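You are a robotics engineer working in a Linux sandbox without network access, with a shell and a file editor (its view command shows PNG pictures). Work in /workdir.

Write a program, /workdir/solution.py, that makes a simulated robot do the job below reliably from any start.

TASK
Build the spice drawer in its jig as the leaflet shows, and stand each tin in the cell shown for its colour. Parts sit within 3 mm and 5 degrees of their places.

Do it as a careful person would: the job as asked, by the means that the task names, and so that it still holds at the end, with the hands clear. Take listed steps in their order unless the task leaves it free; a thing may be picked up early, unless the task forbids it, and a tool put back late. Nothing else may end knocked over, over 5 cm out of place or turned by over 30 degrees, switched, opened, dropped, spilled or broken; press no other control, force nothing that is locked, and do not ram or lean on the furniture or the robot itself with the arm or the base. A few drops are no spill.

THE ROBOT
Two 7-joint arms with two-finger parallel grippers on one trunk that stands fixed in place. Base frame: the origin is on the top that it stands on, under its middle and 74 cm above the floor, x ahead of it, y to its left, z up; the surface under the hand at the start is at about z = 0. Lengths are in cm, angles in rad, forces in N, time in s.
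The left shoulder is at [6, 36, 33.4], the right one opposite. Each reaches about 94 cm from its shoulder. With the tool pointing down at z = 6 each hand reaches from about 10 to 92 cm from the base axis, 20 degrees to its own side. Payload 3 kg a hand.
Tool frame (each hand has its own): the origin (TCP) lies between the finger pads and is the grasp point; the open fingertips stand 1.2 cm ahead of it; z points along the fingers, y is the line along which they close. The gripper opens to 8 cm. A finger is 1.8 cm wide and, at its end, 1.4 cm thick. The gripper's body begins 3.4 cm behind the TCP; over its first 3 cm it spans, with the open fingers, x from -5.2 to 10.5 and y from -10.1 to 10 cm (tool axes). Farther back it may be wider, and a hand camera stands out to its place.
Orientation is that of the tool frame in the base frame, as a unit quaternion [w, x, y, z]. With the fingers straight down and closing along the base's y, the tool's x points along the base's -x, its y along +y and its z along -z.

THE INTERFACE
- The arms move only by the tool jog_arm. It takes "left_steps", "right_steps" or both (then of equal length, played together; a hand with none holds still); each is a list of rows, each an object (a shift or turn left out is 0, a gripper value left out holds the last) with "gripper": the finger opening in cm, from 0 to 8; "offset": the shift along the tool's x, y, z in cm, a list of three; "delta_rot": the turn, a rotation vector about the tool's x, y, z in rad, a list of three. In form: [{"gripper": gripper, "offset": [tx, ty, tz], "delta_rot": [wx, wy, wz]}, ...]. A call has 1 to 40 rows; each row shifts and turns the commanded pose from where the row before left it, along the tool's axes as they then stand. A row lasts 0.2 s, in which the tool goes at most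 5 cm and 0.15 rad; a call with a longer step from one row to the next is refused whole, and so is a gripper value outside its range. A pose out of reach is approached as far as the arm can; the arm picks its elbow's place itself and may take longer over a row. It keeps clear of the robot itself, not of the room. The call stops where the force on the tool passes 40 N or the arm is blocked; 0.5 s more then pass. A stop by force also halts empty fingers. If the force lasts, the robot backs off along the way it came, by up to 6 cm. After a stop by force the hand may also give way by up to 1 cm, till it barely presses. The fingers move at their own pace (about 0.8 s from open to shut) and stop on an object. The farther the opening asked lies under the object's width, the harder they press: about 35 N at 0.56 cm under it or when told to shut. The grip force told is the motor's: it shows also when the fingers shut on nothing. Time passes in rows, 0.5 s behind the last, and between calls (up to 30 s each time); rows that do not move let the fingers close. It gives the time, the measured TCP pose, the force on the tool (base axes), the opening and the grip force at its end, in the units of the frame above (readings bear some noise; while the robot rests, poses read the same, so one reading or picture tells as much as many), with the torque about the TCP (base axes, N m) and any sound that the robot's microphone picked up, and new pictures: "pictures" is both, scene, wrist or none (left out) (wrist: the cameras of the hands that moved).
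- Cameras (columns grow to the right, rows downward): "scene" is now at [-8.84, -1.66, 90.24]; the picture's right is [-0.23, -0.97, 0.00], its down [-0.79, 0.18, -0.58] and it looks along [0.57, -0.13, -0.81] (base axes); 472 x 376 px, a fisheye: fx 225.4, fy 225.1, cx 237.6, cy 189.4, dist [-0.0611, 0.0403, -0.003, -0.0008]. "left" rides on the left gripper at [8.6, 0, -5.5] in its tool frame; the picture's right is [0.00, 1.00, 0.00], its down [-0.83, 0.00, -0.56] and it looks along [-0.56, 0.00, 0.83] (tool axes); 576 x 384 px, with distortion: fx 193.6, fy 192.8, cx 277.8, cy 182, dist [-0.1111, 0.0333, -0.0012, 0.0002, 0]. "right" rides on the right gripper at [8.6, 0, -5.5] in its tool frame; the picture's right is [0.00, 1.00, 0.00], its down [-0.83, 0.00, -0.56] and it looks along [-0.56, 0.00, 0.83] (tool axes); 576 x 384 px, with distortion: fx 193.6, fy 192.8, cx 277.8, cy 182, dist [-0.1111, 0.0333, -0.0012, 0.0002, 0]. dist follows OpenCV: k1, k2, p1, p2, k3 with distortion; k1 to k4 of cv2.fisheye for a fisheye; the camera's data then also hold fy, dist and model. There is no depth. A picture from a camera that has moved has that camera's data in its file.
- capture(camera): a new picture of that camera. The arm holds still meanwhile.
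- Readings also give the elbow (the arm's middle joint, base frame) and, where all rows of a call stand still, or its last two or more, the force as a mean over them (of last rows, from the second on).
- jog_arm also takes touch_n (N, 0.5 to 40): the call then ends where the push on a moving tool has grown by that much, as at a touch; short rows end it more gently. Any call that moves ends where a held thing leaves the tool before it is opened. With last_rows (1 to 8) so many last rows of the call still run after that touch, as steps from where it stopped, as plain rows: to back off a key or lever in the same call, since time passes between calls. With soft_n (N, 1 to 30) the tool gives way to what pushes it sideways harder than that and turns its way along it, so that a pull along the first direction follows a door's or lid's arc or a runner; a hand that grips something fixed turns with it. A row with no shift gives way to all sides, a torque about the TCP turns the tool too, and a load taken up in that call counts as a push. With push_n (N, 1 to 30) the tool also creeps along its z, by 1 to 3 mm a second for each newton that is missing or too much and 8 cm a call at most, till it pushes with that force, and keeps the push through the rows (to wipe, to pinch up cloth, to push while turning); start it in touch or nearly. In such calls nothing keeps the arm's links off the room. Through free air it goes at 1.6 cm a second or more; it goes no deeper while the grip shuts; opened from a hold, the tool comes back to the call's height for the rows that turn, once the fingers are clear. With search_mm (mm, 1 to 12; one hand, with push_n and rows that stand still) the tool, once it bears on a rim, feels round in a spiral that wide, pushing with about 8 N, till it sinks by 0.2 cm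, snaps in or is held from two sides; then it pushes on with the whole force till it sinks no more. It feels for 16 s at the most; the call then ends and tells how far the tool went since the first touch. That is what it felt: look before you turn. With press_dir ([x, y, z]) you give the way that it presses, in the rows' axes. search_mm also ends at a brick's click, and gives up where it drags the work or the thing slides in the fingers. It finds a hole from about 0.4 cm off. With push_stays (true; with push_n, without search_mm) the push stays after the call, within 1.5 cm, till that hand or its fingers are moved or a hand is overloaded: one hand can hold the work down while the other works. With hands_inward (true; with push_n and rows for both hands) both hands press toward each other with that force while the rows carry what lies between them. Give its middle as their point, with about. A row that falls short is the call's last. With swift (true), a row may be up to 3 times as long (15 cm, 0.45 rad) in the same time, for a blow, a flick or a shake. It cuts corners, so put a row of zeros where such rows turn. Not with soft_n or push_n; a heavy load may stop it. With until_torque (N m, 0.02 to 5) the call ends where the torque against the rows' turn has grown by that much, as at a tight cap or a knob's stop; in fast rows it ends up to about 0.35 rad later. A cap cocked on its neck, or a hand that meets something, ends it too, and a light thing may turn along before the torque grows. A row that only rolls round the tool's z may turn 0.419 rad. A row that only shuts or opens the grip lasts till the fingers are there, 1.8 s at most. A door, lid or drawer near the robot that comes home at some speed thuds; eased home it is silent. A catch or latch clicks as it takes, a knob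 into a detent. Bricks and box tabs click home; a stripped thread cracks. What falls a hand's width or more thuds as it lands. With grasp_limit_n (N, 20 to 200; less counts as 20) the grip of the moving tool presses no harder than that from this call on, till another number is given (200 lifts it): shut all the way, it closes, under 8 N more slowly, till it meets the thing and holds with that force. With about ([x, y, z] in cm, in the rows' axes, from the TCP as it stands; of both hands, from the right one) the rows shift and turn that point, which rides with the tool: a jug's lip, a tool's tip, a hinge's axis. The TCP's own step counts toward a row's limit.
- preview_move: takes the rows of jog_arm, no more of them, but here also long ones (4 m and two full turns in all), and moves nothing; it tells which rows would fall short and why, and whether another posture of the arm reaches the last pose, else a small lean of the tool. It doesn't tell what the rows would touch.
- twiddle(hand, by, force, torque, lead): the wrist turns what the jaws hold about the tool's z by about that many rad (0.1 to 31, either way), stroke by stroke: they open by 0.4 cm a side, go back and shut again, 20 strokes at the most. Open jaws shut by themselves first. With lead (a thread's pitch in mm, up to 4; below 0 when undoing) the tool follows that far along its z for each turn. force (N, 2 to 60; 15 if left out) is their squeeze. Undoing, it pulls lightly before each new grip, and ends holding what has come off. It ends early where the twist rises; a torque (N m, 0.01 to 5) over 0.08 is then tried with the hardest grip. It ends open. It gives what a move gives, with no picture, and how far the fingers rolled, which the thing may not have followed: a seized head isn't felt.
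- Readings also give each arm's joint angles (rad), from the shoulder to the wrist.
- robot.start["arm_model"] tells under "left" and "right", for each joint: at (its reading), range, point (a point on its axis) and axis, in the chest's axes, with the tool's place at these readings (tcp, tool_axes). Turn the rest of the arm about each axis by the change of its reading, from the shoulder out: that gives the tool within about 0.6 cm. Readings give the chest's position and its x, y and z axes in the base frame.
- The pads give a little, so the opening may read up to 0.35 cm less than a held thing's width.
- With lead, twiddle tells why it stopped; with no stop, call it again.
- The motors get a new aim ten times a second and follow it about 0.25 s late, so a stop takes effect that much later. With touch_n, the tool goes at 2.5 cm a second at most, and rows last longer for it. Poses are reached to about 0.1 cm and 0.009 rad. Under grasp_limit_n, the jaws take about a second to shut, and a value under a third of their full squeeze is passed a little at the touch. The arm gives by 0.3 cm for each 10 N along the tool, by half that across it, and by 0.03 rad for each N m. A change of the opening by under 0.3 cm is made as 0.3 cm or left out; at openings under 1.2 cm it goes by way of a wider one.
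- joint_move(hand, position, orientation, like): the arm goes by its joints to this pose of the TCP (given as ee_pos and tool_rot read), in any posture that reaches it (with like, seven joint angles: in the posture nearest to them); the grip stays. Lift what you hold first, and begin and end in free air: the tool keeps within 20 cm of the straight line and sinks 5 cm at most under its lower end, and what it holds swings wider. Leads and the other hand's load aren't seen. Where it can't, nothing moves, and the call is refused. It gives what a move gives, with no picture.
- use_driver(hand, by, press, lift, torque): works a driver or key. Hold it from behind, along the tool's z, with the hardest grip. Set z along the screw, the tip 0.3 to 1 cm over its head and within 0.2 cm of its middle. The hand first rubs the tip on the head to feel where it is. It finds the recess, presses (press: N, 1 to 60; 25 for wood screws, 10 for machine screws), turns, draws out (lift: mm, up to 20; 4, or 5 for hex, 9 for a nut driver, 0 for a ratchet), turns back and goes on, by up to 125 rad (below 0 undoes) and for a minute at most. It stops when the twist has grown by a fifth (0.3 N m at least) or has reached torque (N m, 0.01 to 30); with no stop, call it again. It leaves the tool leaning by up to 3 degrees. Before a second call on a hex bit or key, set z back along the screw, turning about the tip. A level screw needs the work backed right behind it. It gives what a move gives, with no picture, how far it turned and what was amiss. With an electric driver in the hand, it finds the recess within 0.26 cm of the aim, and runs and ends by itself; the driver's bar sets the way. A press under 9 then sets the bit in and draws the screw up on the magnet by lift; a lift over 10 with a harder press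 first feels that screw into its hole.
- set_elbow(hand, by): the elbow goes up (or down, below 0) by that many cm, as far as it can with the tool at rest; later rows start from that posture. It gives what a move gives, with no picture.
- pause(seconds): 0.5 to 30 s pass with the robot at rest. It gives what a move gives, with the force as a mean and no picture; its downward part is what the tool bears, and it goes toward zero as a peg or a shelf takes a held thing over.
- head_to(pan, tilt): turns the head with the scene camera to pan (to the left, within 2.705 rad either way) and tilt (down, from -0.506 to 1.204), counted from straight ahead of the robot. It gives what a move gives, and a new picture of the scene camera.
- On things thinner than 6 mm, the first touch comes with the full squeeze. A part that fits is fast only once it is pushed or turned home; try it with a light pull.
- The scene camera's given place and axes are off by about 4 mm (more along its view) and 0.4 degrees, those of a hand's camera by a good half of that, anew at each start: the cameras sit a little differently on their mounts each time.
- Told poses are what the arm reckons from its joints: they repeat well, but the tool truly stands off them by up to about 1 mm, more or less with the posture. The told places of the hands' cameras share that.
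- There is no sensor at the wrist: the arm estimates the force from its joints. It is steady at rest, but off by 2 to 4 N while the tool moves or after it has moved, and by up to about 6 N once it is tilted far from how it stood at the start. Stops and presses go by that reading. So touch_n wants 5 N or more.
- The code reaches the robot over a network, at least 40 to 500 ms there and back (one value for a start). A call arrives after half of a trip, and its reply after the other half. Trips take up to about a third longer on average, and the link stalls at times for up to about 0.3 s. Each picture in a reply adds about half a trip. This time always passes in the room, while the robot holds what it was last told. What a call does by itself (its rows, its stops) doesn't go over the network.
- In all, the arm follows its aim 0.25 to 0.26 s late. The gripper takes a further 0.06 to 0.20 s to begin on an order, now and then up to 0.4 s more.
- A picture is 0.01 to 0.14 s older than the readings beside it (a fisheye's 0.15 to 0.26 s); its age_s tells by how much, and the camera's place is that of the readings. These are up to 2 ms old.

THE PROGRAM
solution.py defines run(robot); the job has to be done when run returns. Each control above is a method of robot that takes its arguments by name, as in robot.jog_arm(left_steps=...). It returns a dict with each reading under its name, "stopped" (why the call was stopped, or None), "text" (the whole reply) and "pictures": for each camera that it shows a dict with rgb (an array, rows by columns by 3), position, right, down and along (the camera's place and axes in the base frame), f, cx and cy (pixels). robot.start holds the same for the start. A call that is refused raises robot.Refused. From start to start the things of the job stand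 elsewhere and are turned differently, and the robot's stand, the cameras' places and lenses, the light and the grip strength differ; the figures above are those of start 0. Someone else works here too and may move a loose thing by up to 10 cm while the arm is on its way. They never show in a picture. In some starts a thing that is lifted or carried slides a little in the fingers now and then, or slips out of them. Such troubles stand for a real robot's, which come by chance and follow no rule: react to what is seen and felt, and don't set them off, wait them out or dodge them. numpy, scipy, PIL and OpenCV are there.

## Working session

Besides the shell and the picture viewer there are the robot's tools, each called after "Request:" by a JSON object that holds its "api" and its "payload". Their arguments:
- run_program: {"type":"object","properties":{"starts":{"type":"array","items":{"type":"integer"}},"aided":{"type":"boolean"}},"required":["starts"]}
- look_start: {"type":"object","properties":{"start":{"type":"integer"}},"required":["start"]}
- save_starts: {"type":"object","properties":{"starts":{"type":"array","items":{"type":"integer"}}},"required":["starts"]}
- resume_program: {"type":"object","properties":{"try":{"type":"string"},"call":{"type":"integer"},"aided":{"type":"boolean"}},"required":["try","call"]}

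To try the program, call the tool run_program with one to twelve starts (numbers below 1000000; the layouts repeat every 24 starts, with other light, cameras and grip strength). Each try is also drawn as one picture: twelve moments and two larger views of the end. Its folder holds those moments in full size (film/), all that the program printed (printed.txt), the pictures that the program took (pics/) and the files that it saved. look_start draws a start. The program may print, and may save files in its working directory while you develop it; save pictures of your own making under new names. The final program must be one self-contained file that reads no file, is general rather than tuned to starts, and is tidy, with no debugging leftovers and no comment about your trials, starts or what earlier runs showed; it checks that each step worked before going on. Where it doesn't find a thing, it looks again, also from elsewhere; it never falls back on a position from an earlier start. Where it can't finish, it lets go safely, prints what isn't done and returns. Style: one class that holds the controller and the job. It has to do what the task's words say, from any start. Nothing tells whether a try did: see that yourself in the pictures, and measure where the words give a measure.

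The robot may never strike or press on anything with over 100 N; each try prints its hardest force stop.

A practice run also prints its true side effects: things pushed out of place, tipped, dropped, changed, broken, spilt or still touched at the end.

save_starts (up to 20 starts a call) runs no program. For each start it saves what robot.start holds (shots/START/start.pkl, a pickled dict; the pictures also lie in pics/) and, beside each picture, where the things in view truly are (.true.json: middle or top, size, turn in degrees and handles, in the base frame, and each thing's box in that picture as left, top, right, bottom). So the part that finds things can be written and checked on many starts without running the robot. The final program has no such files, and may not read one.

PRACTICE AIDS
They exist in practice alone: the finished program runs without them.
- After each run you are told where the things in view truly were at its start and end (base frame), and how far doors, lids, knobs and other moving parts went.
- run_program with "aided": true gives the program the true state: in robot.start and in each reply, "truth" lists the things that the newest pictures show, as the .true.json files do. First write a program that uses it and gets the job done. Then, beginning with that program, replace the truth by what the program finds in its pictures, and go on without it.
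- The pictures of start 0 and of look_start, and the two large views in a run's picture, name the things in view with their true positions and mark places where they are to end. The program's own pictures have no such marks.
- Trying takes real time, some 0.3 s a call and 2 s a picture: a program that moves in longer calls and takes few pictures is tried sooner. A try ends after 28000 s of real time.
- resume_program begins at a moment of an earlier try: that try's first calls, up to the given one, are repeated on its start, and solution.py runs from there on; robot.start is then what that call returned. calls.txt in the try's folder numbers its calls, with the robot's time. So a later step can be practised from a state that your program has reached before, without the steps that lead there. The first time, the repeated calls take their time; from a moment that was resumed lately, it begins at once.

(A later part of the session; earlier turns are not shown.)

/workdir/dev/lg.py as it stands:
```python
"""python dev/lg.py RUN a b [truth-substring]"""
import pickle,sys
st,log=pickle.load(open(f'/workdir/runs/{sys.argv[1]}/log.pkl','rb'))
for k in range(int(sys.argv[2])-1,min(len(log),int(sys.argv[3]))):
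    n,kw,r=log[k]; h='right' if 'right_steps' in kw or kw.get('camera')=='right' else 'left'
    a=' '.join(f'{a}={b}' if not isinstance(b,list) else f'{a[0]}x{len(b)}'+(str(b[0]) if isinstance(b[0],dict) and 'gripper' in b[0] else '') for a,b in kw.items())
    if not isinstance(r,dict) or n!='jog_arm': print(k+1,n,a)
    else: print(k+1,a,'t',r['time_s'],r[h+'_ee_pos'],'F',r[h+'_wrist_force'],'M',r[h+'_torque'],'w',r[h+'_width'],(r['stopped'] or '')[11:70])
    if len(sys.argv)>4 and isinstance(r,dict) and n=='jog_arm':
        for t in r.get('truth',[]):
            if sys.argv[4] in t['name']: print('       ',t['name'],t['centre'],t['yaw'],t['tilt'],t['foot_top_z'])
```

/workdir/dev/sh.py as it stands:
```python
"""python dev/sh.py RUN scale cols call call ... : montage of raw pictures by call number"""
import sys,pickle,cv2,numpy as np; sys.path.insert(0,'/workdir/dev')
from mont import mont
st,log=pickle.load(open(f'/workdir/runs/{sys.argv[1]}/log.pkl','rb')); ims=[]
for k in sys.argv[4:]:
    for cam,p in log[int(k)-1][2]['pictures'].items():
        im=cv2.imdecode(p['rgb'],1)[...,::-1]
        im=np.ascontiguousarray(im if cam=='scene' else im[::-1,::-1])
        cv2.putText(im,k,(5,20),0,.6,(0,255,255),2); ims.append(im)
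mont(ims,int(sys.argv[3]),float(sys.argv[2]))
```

```bash
cd /workdir && python dev/lg.py 058_start116 344 356 | cut -c1-230; grep -v preview runs/058_start116/trace.txt | awk '/#394 TR/{f=1} f{print} /cell 2/{exit}' | cut -c1-200 | head -40; echo; grep -v preview runs/058_start113/trace.txt | awk '/seated short divider 4/{f=1} f{print} /cell 2/{exit}' | cut -c1-200 | head -40
```

```text
344 lx3 t 709.7 [42.79, 16.12, 10.93] F [1.8, -1.0, -0.2] M [0.12, 0.18, -0.04] w 0.0 
345 preview_move lx26
346 lx1{'gripper': 5.6} t 712.0 [42.8, 16.12, 10.9] F [1.8, -0.9, -0.1] M [0.12, 0.18, -0.04] w 5.58 
347 lx40 t 721.0 [9.46, -17.12, 11.98] F [0.5, 0.6, -2.1] M [-0.13, 0.04, 0.17] w 5.58 
348 capture camera=left
349 lx6 touch_n=10 t 723.8 [9.55, -17.2, 9.22] F [0.1, -1.3, -1.1] M [0.24, 0.12, 0.04] w 5.58 
350 lx5 touch_n=10 t 725.7 [9.47, -17.13, 6.89] F [1.4, -0.3, -1.4] M [-0.05, 0.17, 0.12] w 5.58 
351 lx1{'gripper': 0.0} t 727.4 [9.45, -17.12, 6.89] F [1.4, -0.4, -1.5] M [-0.04, 0.17, 0.12] w 0.0 
352 lx1{'gripper': 5.58} t 729.2 [9.45, -17.12, 6.89] F [1.3, -0.4, -1.4] M [-0.03, 0.16, 0.12] w 5.61 
353 lx6 t 731.3 [9.52, -17.15, 11.97] F [0.8, 1.9, -1.9] M [-0.28, 0.06, 0.14] w 5.61 
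354 preview_move lx36
355 lx36 t 739.9 [30.03, 61.9, 35.18] F [0.8, 0.4, -0.9] M [-0.04, 0.07, -0.01] w 5.61 
356 rx1{'gripper': 0.0} t 741.6 [29.95, -61.98, 35.03] F [-0.9, 1.9, -0.8] M [-0.07, 0.01, 0.04] w 0.0 
#394 TROUBLE the tin for cell 1 is where no hand can take it merit 0.67
#401 MATCH tin for cell 1 [  4.65 -21.07] merit 0.00 [  2.7  -23.58   2.92] yaw -128 tilt 113 
#428 MATCH tin for cell 1 [ -1.35 -16.07] merit 0.00 [  2.7  -23.58   2.92] yaw -128 tilt 113 
#443 MATCH tin for cell 1 [  4.65 -41.07] merit 0.27 [ 31.01 -54.41   7.09] yaw -40 tilt 96 
#477 MATCH tin for cell 1 [ 4.65 -1.07] merit 0.00 [  2.7  -23.58   2.92] yaw -128 tilt 113 
#568 MATCH tin for cell 1 [-13.35 -21.07] merit 0.00 [  2.7  -23.58   2.92] yaw -128 tilt 113 
#583 MATCH tin for cell 1 [ 18.65 -21.07] merit 0.64 [  4.13 -21.7    3.49] yaw -121 tilt 1 
#598 MATCH tin for cell 1 [  4.13 -21.7 ] merit 0.00 [  2.7  -23.58   2.92] yaw -128 tilt 113 
#603 PLAN tin for cell 1 [  4.13 -21.7    0.  ] right [14.43  1.7   6.88 -0.65 -0.8   0.  ] open 5.6 strain 0.58 1
  #604 tin right [  4.11 -21.89   0.01] moved [-0.02 -0.19] merit 0.65 inJ  
  #607 took right w 3.71 tool in thing [  -0.05    0.      6.89   -0.   -234.16   -0.  ]
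  #609 over [44.33 19.09  0.84] [67.16  0.96 14.28  2.35 -0.8   0.  ]
  #613 STOP stopped in row 9 (right hand): the force on the tool changed by as much as was asked; the commanded pose now l [44.52, 19.09, 7.73] [1.3, -0.8, -1.9]
  #616 tin right [44.47 18.94  0.78] moved [-0.01 -0.03] merit 0.59 inJ [-0.02 -0.03] 
#619 PLAN tin for cell 2 [ 36.85 -27.93  -0.  ] right [31.89  0.26  6.6   0.44 -0.    0.  ] open 5.6 strain 0.28 1

  #417 seated short divider 4  t 813.0
#439 TROUBLE the right hand does not get to its goal merit 0.00
#469 PLAN tin for cell 1 [  0.12 -11.19   0.  ] left [47.57 -1.69  6.81 -2.49  0.3   0.  ] open 5.6 strain 1.12 11
  #470 tin left [  0.15 -11.35   0.08] moved [ 0.03 -0.16] merit 0.62 inJ  
  #473 took left w 3.68 tool in thing [ -0.08   0.     6.89   0.   284.16   0.  ]
  #476 over [39.24  9.04  0.83] [42.61 -0.68 14.15 -0.54  0.3  -0.  ]
  #480 STOP stopped in row 9 (left hand): the force on the tool changed by as much as was asked; the commanded pose now li [39.22, 8.94, 7.67] [-1.7, 0.1, -0.1]
  #483 tin left [39.41  8.66  0.84] moved [ 0.2  -0.22] merit 0.51 inJ [ 0.2  -0.21] 
  #486 took left w 3.68 tool in thing [  0.06   0.     6.9    0.   284.16   0.  ]
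  #490 tin left [39.35  8.88  0.82] moved [0.15 0.01] merit 0.55 inJ [0.15 0.03] 
#497 PLAN tin for cell 2 [ 22.67 -46.69  -0.  ] right [19.81 -0.57  6.88  0.05 -0.8  -0.  ] open 5.6 strain 0.02 1
```

```bash
cd /workdir && cat dev/harvest.py dev/hm.py; cat src/f_fallen.py; python dev/lg.py 058_start116 356 378 | cut -c1-150
```

```text
"""harvest.py RUN... : replay with the run's own solution.py; pickle state, views and truth at each match_around"""
import sys, pickle, cv2, contextlib, io, numpy as np
class Done(BaseException): pass
for run_ in sys.argv[1:]:
    G = {'__name__': 'sol'}; exec(compile(open(f'/workdir/runs/{run_}/solution.py').read(), 'solution.py', 'exec'), G)
    class Tape:
        class Refused(Exception): pass
        def __init__(s): s.start, s.log = pickle.load(open(f'/workdir/runs/{run_}/log.pkl', 'rb')); s.k = 0
        def __getattr__(s, name):
            def call(**kw):
                if s.k >= len(s.log): raise Done()
                n, _, r = s.log[s.k]
                if n != name: print(run_, 'DIVERGED at', s.k + 1, n, name, file=sys.stderr); raise Done()
                s.k += 1
                if isinstance(r, str): raise s.Refused(r)
                for p in r.get('pictures', {}).values():
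                    if p['rgb'].ndim < 3: p['rgb'] = cv2.imdecode(p['rgb'], 1)
                return r
            return call
    look = G['Job'].look_around
    def look_around(job, point):
        views = look(job, point); f = sys._getframe(1); thing = f.f_locals.get('thing')
        state = {k: v for k, v in vars(job).items() if k != 'robot' and not callable(v)}
        keep = [v.rgb for v in views]
        for v in views: v.rgb = v.rgb.astype(np.uint8)
        truths = [r['truth'] for _, _, r in job.robot.log[-14:] if isinstance(r, dict) and 'truth' in r]
        pickle.dump((state, views, thing and thing.name, point, truths), open(f'/workdir/tmp/h/{run_}_{job.robot.n}.pkl', 'wb'))
        for v, k in zip(views, keep): v.rgb = k
        return views
    G['Job'].look_around = look_around
    with contextlib.redirect_stdout(io.StringIO()):
        try: G['run'](G['Spy'](Tape()))
        except Done: pass
"""hm.py pattern [mod k]: run match_around on harvested looks"""
import sys; sys.path.insert(0,'/workdir/dev')
exec(open('/workdir/dev/ft.py').read())
_s=open('/workdir/src/f_fallen.py').read()
exec(compile(_s.replace("    return T @ inverse(middle_of(thing))","    globals()['PARTS']=(edges,cover(T))\n    return T @ inverse(middle_of(thing))"),'ff','exec'))
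NAMES='paprika sage turmeric pepper mace juniper salt cloves basil sumac'.split()
def harvested(f):
    st,views,name,point,truths=pickle.load(open(f,'rb'))
    job=Job.__new__(Job); vars(job).update(st); job.robot=Yes()
    for t in job.tins:
        t.shape=TIN
        if t.frame: t.frame.shape=TIN
    for b,n in zip(job.boards,make_boards()):
        b.shape=n.shape
        if b.frame: b.frame.shape=n.shape
    for v in views: v.rgb=v.rgb.astype(np.float32)
    job.look_around=lambda p: views
    thing=next((t for t in job.boards+job.tins if t.name==name),None)
    T={}
    for tr in truths:
        for t in tr: T[t['name']]=t
    return job,views,thing,np.array(point[:2]),T
def spice(job,t): return NAMES[[x.name for x in job.tins].index(t.name)]
if __name__=='__main__':
    fs=sorted(glob.glob('/workdir/tmp/h/'+sys.argv[1]+'.pkl'),key=lambda f:(f.rsplit('_',1)[0],int(f.rsplit('_',1)[1][:-4])))
    if len(sys.argv)>2: fs=fs[int(sys.argv[3])::int(sys.argv[2])]
    for f in fs:
        job,views,thing,point,T=harvested(f)
        if thing is None or thing.shape is not TIN: continue
        t0=time.process_time(); before=[t.frame is not None for t in job.tins]
        P,m=job.match_around(thing,point); mid=(P@middle_of(thing))[:3,3]
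        near=min(list(T.values()) or [dict(name='?',centre=[0,0,0])],key=lambda t:np.linalg.norm(np.array(t['centre'])-mid)); me=[t for n,t in T.items() if spice(job,thing) in n]
        d=np.linalg.norm(np.array(near['centre'])-mid)
        print(os.path.basename(f)[:-4],spice(job,thing),len(views),'m %.2f'%m,'parts',np.round(globals().get('PARTS',[0]),2),mid.round(1),'tilt %.0f'%np.degrees(np.arccos(P[2,2])),'| near',near['name'][:14],'%.1f'%d,'| own',me and (me[0]['centre'],me[0]['tilt']),'lost:',[spice(job,t) for t,b in zip(job.tins,before) if b and not t.frame],'%.0fs'%(time.process_time()-t0),flush=True)


# ---------------------------------------------------------------- finding a thing that has fallen

CHART_STEP, CHART_HALF = 0.15, 27
LIKELY, FAIR, SURE = 0.3, 0.44, 0.56


def shades(colours):
    """Colours as two ratios and a brightness, scaled to about what tells them apart."""
    r, g, b = np.moveaxis(np.log(colours + 6), -1, 0)
    return np.stack([(r - g) / 0.025, (g - b) / 0.03, (r + g + b) / 1.2], -1)


def make_chart(view, centre):
    """A view as cast on the table: for each ray its shade, the known body that it meets (or -1), and how high up."""
    eye, steps = eye_of(view), span(CHART_HALF, CHART_STEP)
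    middle = eye + (centre - eye) * eye[2] / (eye[2] - centre[2])
    points, size = grid(middle[0] + steps, middle[1] + steps, [0]), (len(steps), len(steps))
    pixels, depths = project(view, points), np.array([meets(body, eye, points) for body in view.screens])
    tops = np.where(in_picture(view, pixels), eye[2] * (1 - depths.min(0).clip(0, 1)), eye[2])
    return Record(eye=eye, corner=points[0, :2], tops=maximum_filter(tops.reshape(size), 3, mode='constant', cval=eye[2]),
                  bodies=np.where(depths.min(0) < 1, depths.argmin(0), -1).reshape(size),
                  shades=shades(sample(cv2.GaussianBlur(view.rgb, (0, 0), 0.7), pixels)).reshape(*size, 3))


def shades_of(bodies, charts):
    return np.concatenate([c.shades[~maximum_filter(~np.isin(c.bodies, bodies), 3) & (c.tops < 15)] for c in charts])


def density(known, asked):
    """How common each asked shade is among the known ones."""
    bins = [np.round(s + (40, 40, 0)).astype(int).clip(0, (99, 99, 15)) for s in (known, asked)]
    counts = np.zeros((100, 100, 16))
    np.add.at(counts, tuple(bins[0].T), 1 / len(known))
    return gaussian_filter(counts, 1.0)[tuple(np.moveaxis(bins[1], -1, 0))]


def weigh_charts(charts, own, alike):
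    """Note for each ray how much its shade speaks for a thing with these shades rather than for the known scene.

    Known bodies that look alike, and patches too broad for the thing, don't speak for it."""
    bodies, open_, seen = (np.array([part(c) for c in charts]) for part in
                           (lambda c: c.bodies, lambda c: c.tops < 15, lambda c: c.shades))
    like, odds, fitting = np.isin(bodies, alike), -np.ones(bodies.shape), density(own, seen) + 1e-6
    for caution in (0.5, 2, 3):
        usual = caution * density(seen[open_ & ~like & (gaussian_filter(odds, (0, 2, 2)) < 0.2)], seen)
        odds = (fitting - usual) / (fitting + usual)
        like |= np.isin(bodies, [k for k in np.unique(bodies[open_])
                                 if k >= 0 and np.mean(odds[open_ & (bodies == k)] > 0) > 0.3])
    odds = np.where(maximum_filter(like, (1, 5, 5)), odds.clip(None, 0.05), odds)
    odds -= (gaussian_filter(np.where(open_, odds, -1), (0, 25, 25)) + 0.3).clip(0) * 1.5 * (odds > 0) * odds
    for chart, part in zip(charts, np.float32(odds)):
        chart.odds = part


def lattice(count):
    """Points spread evenly over a square about zero, no two in line."""
    k = np.arange(count) + 0.5
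    return np.c_[k / count, k * 0.618 % 1] - 0.5


def board_skin(board):
    """Patches of a board's surface about its middle, in opposite pairs: midpoint, way to either patch, area."""
    length, count = 2 * board.half, int(board.half) + 10
    (u, v), (s, t) = lattice(2 * count).T, lattice(count).T
    mids = np.r_[np.c_[u * length, 0 * u, v * board.height], np.c_[s * length, t * board.thick, 0 * s]]
    ways = np.repeat([(0, board.thick / 2, 0), (0, 0, board.height / 2)], (2 * count, count), 0)
    return mids, ways, np.repeat([board.height / 2, board.thick], (2 * count, count)) * length / count


def tin_skin():
    parts = []
    for radius, low, high, count in ((TIN_RADIUS, 0, 4.8, 40), (CAP_RADIUS, 4.8, TIN_TOP, 20)):
        u, v = (lattice(count) + 0.5).T
        parts.append((np.outer(low + u * (high - low), (0, 0, 1)), ring(radius, 0, np.pi * v),
                      np.full(count, np.pi * radius * (high - low) / count)))
    u, v = (lattice(24) + 0.5).T
    half = np.where(TIN_RADIUS * np.sqrt(u) < CAP_RADIUS, TIN_TOP, 4.8) / 2
    parts.append((ring(TIN_RADIUS * np.sqrt(u), half, 2 * np.pi * v), np.outer(half, (0, 0, 1)),
                  np.full(24, np.pi * TIN_RADIUS ** 2 / 24)))
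    mids, ways, areas = map(np.concatenate, zip(*parts))
    return mids - (0, 0, TIN_TOP / 2), ways, areas


def cover_scores(charts, skin, places, turns):
    """For each pose of a thing how much of the rays that it would cover speaks for it, less what speaks against."""
    mids, ways, areas = (np.float32(part) for part in skin)
    turns = np.float32(turns.as_matrix().transpose(1, 0, 2))
    mids, ways = turns @ mids.T + np.float32(places.T[..., None]), turns @ ways.T
    areas, scores = areas / np.linalg.norm(skin[1], axis=1).astype(np.float32), 0
    for chart in charts:
        eye = np.float32(chart.eye)[:, None, None]
        facing = ((eye - mids) * ways).sum(0)
        points = mids + np.sign(facing) * ways
        gain = eye[2] / (eye[2] - points[2].clip(None, 14))
        i, j = ((eye[:2] + (points[:2] - eye[:2]) * gain - np.float32(chart.corner)[:, None, None]) / CHART_STEP
                + 0.5).astype(np.int32).clip(0, len(chart.tops) - 1)
        shown = chart.odds[i, j] * (points[2] > chart.tops[i, j] - 0.3)
        scores += (shown * np.abs(facing) * gain ** 3) @ areas / chart.eye[2]
    return scores / len(charts)


def make_solids(frames, centre, step=0.2):
    """A test of whether points lie in one of these bodies or under the table, or too high for a thing at rest."""
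    axes = [centre[0] + span(26, step), centre[1] + span(26, step), np.arange(-0.3, 14.6, step)]
    points = grid(*axes)
    full = (points[:, 2] < 0) | (points[:, 2] > 14.3)
    for frame in frames:
        local = carry(inverse(world(frame)), points)
        near = np.flatnonzero(within(local, bounds(frame.shape.blocks.transpose(0, 2, 1).reshape(-1, 3))[None]))
        full[near] |= within(local[near], frame.shape.blocks)
    full = full.reshape([len(axis) for axis in axes])
    return lambda p: full[tuple(np.moveaxis(((p - points[0]) / step + 0.5).astype(int).clip(0, np.array(full.shape) - 1), -1, 0))]


def climb(merit, places, turns, size, rounds=((3000, 1.0), (1200, 0.7), (500, 0.4), (200, 0.2), (100, 0.1))):
    """Improve the best of many poses by ever smaller random steps. Gives them, the best first."""
    random = np.random.default_rng(0)
    merits = np.concatenate([merit(places[k:k + 2000], turns[k:k + 2000]) for k in range(0, len(places), 2000)])
    for count, step in rounds:
        best = np.argsort(-merits)[:count * 10]
        cells = np.unique(places[best] // 4, axis=0, return_inverse=True)[1].ravel()
        crowded = np.concatenate([np.flatnonzero(cells == cell)[count // 6:] for cell in np.unique(cells)])
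        best = np.delete(best, crowded)[:count]
        places, turns, merits = places[best], turns[best], merits[best]
        for _ in range(round(16 / step ** 0.7)):
            shift, turn = random.normal(0, step, (2, *places.shape)) * (random.random((2, *places.shape)) < 0.5)
            new_places, new_turns = places + turns.apply(shift * size[0]), turns * Rotation.from_rotvec(turn * size[1])
            new_merits = merit(new_places, new_turns)
            better = new_merits > merits
            places, merits = np.where(better[:, None], new_places, places), np.maximum(merits, new_merits)
            turns = Rotation.from_quat(np.where(better[:, None], new_turns.as_quat(), turns.as_quat()))
    return [pose(places[k], turns[k].as_rotvec()) for k in np.argsort(-merits)]


def likely_poses(charts, skin, solid, lost, swing, count=150000):
    """Distinct poses of a thing's middle that suit the charts, sought about the one in which it was lost; and the
    measure by which they are judged."""
    random, half = np.random.default_rng(0), (np.abs(skin[0]) + np.abs(skin[1])).max(0)
    core = np.r_[skin[0] + 0.6 * skin[1], skin[0] - 0.6 * skin[1]][::3]

    def merit(places, turns, weight=0.12):
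        clashes = solid(core @ turns.as_matrix().transpose(0, 2, 1) + places[:, None]).mean(1)
        return cover_scores(charts, skin, places, turns) * np.exp(-weight * places[:, 2]) - clashes * skin[2].sum()

    places = np.c_[random.laplace(lost[:2, 3], 4, (count, 2)), random.uniform(0.5, 9, count)]
    angles = random.laplace((heading_of(lost), 0, 0), (swing, 1.5 / half[0], 1.5), (count, 3))
    steps, found = np.array([0.5 + half / 10, 1 / np.maximum(half[[1, 2, 0]], half[[2, 0, 1]])]), []
    for T in climb(merit, places, Rotation.from_euler('ZYX', angles), steps):
        if all(apart(T, other)[0] > 0.6 or abs(T[:3, 2] @ other[:3, 2]) < 0.97 for other in found):
            found.append(T)
    return found[:6], lambda T: merit(T[None, :3, 3], Rotation.from_matrix(T[None, :3, :3]), 0)[0] / skin[2].sum()


def middle_of(thing):
    return pose((0, 0, thing.height / 2))


def toppled_poses(views, board, home, solid):
    """For a board that has fallen in line with that pose, the poses of its middle in which its edges show best."""
    core = carry(middle_of(board), board_skin(board)[0] * 0.85)
    offsets, found = grid([0], span(5, 0.15), np.arange(-2.5, 1.6, 0.15), [0], [0], [0]), []
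    for roll in span(1.5, 0.25):
        handle = make_frame(home)
        body = make_frame(middle_of(board) @ pose(turn=(roll, 0, 0)) @ inverse(middle_of(board)), handle, shape=board.shape)
        free = solid(carry(world(body), core) + offsets[:, None, :3] @ home[:3, :3].T).mean(1) < 0.02
        for view in views:
            view.bodies = [body]
        if free.any():
            found.append((search(views, body, offsets[free], 1.0, handle), world(body) @ middle_of(board)))
    return [T for _, T in sorted(found, key=lambda entry: -entry[0])[:4]]


def match_tin(views, tin, T):
    """The pose of a tin whose middle lies about as T, with its cap to the side at which the edges show best."""
    tried = []
    for turn in (0, np.pi):
        middle = make_frame(T @ pose(turn=(turn, 0, 0)), play=make_play((0.3, 0.3, 0.3, 0.15, 0.15, 0)))
        for reach in (4, 2):
            for view in views:
                view.bodies = [facing(view, make_frame(inverse(middle_of(tin)), middle), FALLEN_TIN)]
            fit(views, [middle.play], (reach, reach))
        tried.append((edge_merit(views), world(middle)))
    return max(tried, key=lambda entry: entry[0])


def match_board(views, board, T):
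    """The pose of a board whose middle lies about as T, the way round in which its ends and notches show best."""
    middle = make_frame(T, play=make_play((0, 0.3, 0.3, 0.2, 0.03, 0.03)))
    whole, ends = (make_frame(inverse(middle_of(board)), middle, shape=s) for s in (board.shape, crosswise(board.shape)))
    for reach in (2, 1.2):
        for view in views:
            view.bodies = [whole]
        fit(views, [middle.play])
        rebase(middle, (0.2, 0.2, 0.2, 0.05, 0.02, 0.02))
        for view in views:
            view.bodies = [ends]
        tried = []
        for middle.local in [middle.local @ pose(turn=turn) for turn in np.pi * np.eye(4, 3)]:
            shown = search(views, ends, grid(span(reach, 0.1), [0], [0], [0], [0], [0]), 1.0, middle)
            tried.append((shown - 2.5 * apart(middle.local, board.lost)[1], middle.local))
        middle.local = max(tried, key=lambda entry: entry[0])[1]
    for view in views:
        view.bodies = [whole]
    fit(views, [middle.play])
    return edge_merit(views), world(middle)


def best_match(views, thing, centre, wooden, homes):
    """The likeliest pose of a lost thing around a place, and how sure it is: sure enough from SURE on.

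    Its colour suggests poses, and its edges decide. The homes are poses into which it may well have fallen."""
    charts, screens = [make_chart(view, centre) for view in views], views[0].screens
    if thing.shape is TIN:
        own = np.concatenate([shades(thing.colours) * (k, k, 1) + (0, 0, d) for k in (0.85, 1, 1.15) for d in (-1, 0, 1)])
        alike, skin, swing, match = [], tin_skin(), 3.0, match_tin
    else:
        alike = [k for k, body in enumerate(screens) if any(body is wood for wood in wooden)]
        own = shades_of(alike, charts)
        if len(own) < 3000:
            own = np.r_[own, shades_of(alike, [make_chart(view, world(wooden[0])[:3, 3]) for view in views])]
        skin, swing, match = board_skin(thing), 0.4, match_board
    if len(own) < 100:
        return thing.lost, 0.0
    weigh_charts(charts, own, alike)
    solid = make_solids(screens, centre)
    guesses, cover = likely_poses(charts, skin, solid, shifted(thing.lost, centre - thing.lost[:3, 3]), swing)
    for home in (T for T in homes if np.linalg.norm(T[:3, 3] - centre) < 15):
        guesses += [home @ middle_of(thing), *toppled_poses(views, thing, home, solid)]
    tried = [match(views, thing, T) for T in guesses]
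    jolts = np.random.default_rng(0).normal(0, (0.3, 0.3, 0.3, 0.25, 0.1 * swing, 0.02), (6, 6))
    for jolt in jolts:
        best = max(tried, key=lambda entry: entry[0] + cover(entry[1]))[1]
        tried.append(match(views, thing, best @ pose(jolt[:3], jolt[3:])))
    edges, T = max(tried, key=lambda entry: entry[0] + cover(entry[1]))
    return T @ inverse(middle_of(thing)), edges + min(cover(T), 0.1)
356 rx1{'gripper': 0.0} t 741.6 [29.95, -61.98, 35.03] F [-0.9, 1.9, -0.8] M [-0.07, 0.01, 0.04] w 0.0 
357 preview_move rx18
358 rx18 t 746.6 [22.41, -9.95, 21.01] F [2.1, 0.9, 1.1] M [0.17, 0.24, -0.05] w 0.0 
359 capture camera=right
360 preview_move rx10
361 rx10 t 750.9 [18.67, 1.9, 20.97] F [2.7, 1.2, 1.9] M [0.14, 0.28, -0.16] w 0.0 
362 capture camera=right
363 preview_move rx26
364 rx26 t 769.3 [30.08, -61.86, 35.05] F [-1.0, 0.7, -0.2] M [0.07, 0.02, 0.11] w 0.0 
365 lx1{'gripper': 0.0} t 771.0 [30.06, 61.89, 35.18] F [0.4, 0.4, -1.4] M [-0.06, 0.06, 0.03] w 0.0 
366 preview_move lx23
367 preview_move lx25
368 preview_move lx22
369 preview_move lx23
370 preview_move lx25
371 preview_move lx21
372 preview_move lx25
373 preview_move lx27
374 preview_move lx23
375 preview_move lx29
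376 preview_move lx29
377 preview_move lx25
378 preview_move lx2
```

```bash
cd /workdir && export OMP_NUM_THREADS=1 OPENBLAS_NUM_THREADS=1 && (timeout 570 python dev/harvest.py 058_start116; ls tmp/h/058*) ; cat src/f_arms.py; python dev/sh.py 058_start116 1 2 348 359 362 | tail -1
```

```text
tmp/h/058_start116_362.pkl
tmp/h/058_start116_377.pkl
tmp/h/058_start116_401.pkl
tmp/h/058_start116_428.pkl
tmp/h/058_start116_443.pkl
tmp/h/058_start116_477.pkl
tmp/h/058_start116_568.pkl
tmp/h/058_start116_583.pkl
tmp/h/058_start116_598.pkl
tmp/h/058_start116_846.pkl


# ---------------------------------------------------------------- arms, and ways for them

CRUISE, WRIST = 17.0, (0, 0, -20.7)
MOUNT_ERROR = (0.17, 0.17, 0.17, 0.003, 0.003, 0.003)
ARM_ERROR = (0.05, 0.05, 0.05, 0.0015, 0.0015, 0.0015)
ARM_JITTER = (0.01, 0.01, 0.01, 0.0004, 0.0004, 0.0004)


def make_hand(start, name):
    model, tool = start['arm_model'][name], pose(start[name + '_ee_pos'])
    tool[:3, :3] = Rotation.from_matrix(np.transpose(model['tool_axes'])).as_matrix()
    told = inverse(tool) @ told_pose(start['pictures'][name])
    return Record(name=name, side=1 if name == 'left' else -1, load=None, parked=False, rolled=False, stuck=False, trail=[],
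                  told=told, mount=make_frame(told, play=make_play(MOUNT_ERROR)), posture=start[name + '_joint angles'],
                  shoulder=np.add(model['point'][0], start['chest position'])[:2])


def hand_room(opening):
    """The boxes that a hand and its wrist fill, in the tool's frame."""
    half = opening / 2
    body = [(-3.2, 3.2, -10.3, 10.3, -16, -3.4), (-5.4, 10.8, -2.2, 2.2, -11, -4), (-5.5, 5.5, -5.5, 5.5, -28, -11)]
    fingers = mirrored((-0.9, 0.9, half, half + 1.5, -1.2, 1.2), (-1.1, 1.1, half, half + 2.25, -2.2, -1.2),
                       (-1.1, 1.1, half, half + 2.8, -3.4, -2.2))
    return np.reshape(body + fingers, (-1, 3, 2))


def bounds(points):
    return np.c_[points.min(0), points.max(0)]


def surface(blocks, spacing=1.5):
    """Points all over the tops and sides of some boxes."""
    clouds = []
    for block in blocks:
        points = grid(*[np.linspace(low, high, int((high - low) / spacing) + 2) for low, high in block])
        clouds.append(points[(points == block[:, 1]).any(1) | (points[:, :2] == block[:2, 0]).any(1)])
    return np.concatenate(clouds)


def column(foot, top, radius):
    return np.concatenate([ring(radius, 0, span(3, 0.4)) + centre for centre in np.linspace(foot, top, 12)])


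def gap_to(cloud, room, T):
    """The gap between a cloud of points and the boxes of a room at that pose."""
    points = carry(inverse(T), cloud).T.copy()
    outside = (np.maximum(np.maximum(box[:, :1] - points, points - box[:, 1:]), 0) for box in room)
    return np.sqrt(min((part ** 2).sum(0).min(initial=1e4) for part in outside))


def clearance(cloud, room, T):
    """The same, or the gap to the table if that is less."""
    above = T[2, 3] + (room * T[2, :3, None]).min(2).sum(1).min()
    return min(above, gap_to(cloud, room, T)) if above > 0 else above


def polar(hand, T):
    """A tool pose about the hand's shoulder: radius, bearing, height, yaw off the bearing, pitch, roll."""
    x, y = T[:2, 3] - hand.shoulder
    bearing, middle = np.arctan2(y, x), -hand.side * np.pi / 4
    return np.array([np.hypot(x, y), bearing, T[2, 3], middle + wrap(yaw_of(T) - bearing - middle),
                     np.arctan2(-T[2, 0], -T[2, 2]), np.arcsin(T[2, 1].clip(-1, 1))])


def from_polar(hand, radius, bearing, z, yaw=0.0, pitch=0.0, roll=0.0):
    x, y = hand.shoulder + radius * np.array([np.cos(bearing), np.sin(bearing)])
    return downward((x, y, z), yaw + bearing, pitch, roll)


def strain(hand, T):
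    """How awkward a pose is, by the wrist's place and twist: 0 at ease, about 1 at the arm's limits."""
    wrist, twist = carry(T, WRIST), abs(polar(hand, T)[3] * hand.side + 0.5)
    own = np.linalg.norm(wrist - (*hand.shoulder, 33.4))
    other, mast = (np.linalg.norm(wrist[:2] - place) for place in (hand.shoulder * (1, -1), 0))
    return twist / 20 + max((35 - own) / 9, (own - 70) / 9, (33 - other) / 13, (17 - mast) / 7, (3 - wrist[0]) / 6,
                            (twist - 1.7) / 1.1, 0)


def sweep(hand, stops):
    """Closely spaced poses through some polar ones."""
    poses = []
    for a, b in zip(stops, stops[1:]):
        count = int(np.ceil(np.linalg.norm((b - a) / (4, 4 / max(a[0], b[0]), 4, 0.13, 0.13, 0.13))))
        poses += [from_polar(hand, *stop) for stop in np.linspace(a, b, count + 1)[1:]]
    return poses


def porch(hand, stop):
    """For a polar pose between the two arms' feet or near the other arm's: the one in front of the robot by which it
    is entered and left."""
    T = from_polar(hand, *stop)
    x, y, _ = T[:3, 3]
    if x < 20 and abs(y) < 30:
        return polar(hand, shifted(T, (28 - x, np.clip(y, -10, 10) - y, 0)))
    return polar(hand, shifted(T, (36 - x, 6 * hand.side, 0))) if x < 32 and y * hand.side < -16 else stop


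def ways(hand, start, goal, room, cloud, height=CRUISE):
    """Ways up, around the shoulder and down again on which the room stays clear of the cloud."""
    a, b = polar(hand, start), polar(hand, goal)
    for z, radius in product((height, height + 8, 40), (None, 48, 36, 60)):
        over_a, over_b = (np.r_[p[:2], max(p[2], z), p[3:]] for p in (a, b))
        out_a, out_b = (porch(hand, p) for p in (over_a, over_b)) if apart(start, goal)[0] > 6 else (over_a, over_b)
        inner = [np.r_[radius, p[1:4], 0, 0] for p in (out_a, out_b) if radius]
        across = sweep(hand, [over_a, out_a, *inner, out_b, over_b])
        down = sweep(hand, [over_b, b])[:-1] + [goal]
        margin = min([1.2] + [clearance(cloud, room, T) - 0.1 for T in across[:1] + across[-1:]])
        if margin > 0 and all(clearance(cloud, room, T) > gap for part, gap in ((down, 0), (across, margin)) for T in part):
            yield sweep(hand, [a, over_a]) + across + down


def rows_through(poses, step=4.5, turn=0.14):
    """The rows of jog_arm that lead from the first pose through the others, each making up for the last's rounding."""
    rows, reached = [], poses[0]
    for a, b in zip(poses, poses[1:]):
        change = inverse(a) @ b
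        shift, spin = change[:3, 3], turn_of(change)
        count = int(max(np.linalg.norm(shift) / step, np.linalg.norm(spin) / turn)) + 1
        for part in np.linspace(0, 1, count + 1)[1:]:
            change = inverse(reached) @ a @ pose(part * shift, part * spin)
            rows.append({'offset': change[:3, 3].round(2).tolist(), 'delta_rot': turn_of(change).round(3).tolist()})
            reached = reached @ pose(*rows[-1].values())
    return rows


def apart(A, B):
    """How far two poses differ: in place, and in turn."""
    return np.linalg.norm(A[:3, 3] - B[:3, 3]), np.linalg.norm(turn_of(inverse(A) @ B))
```

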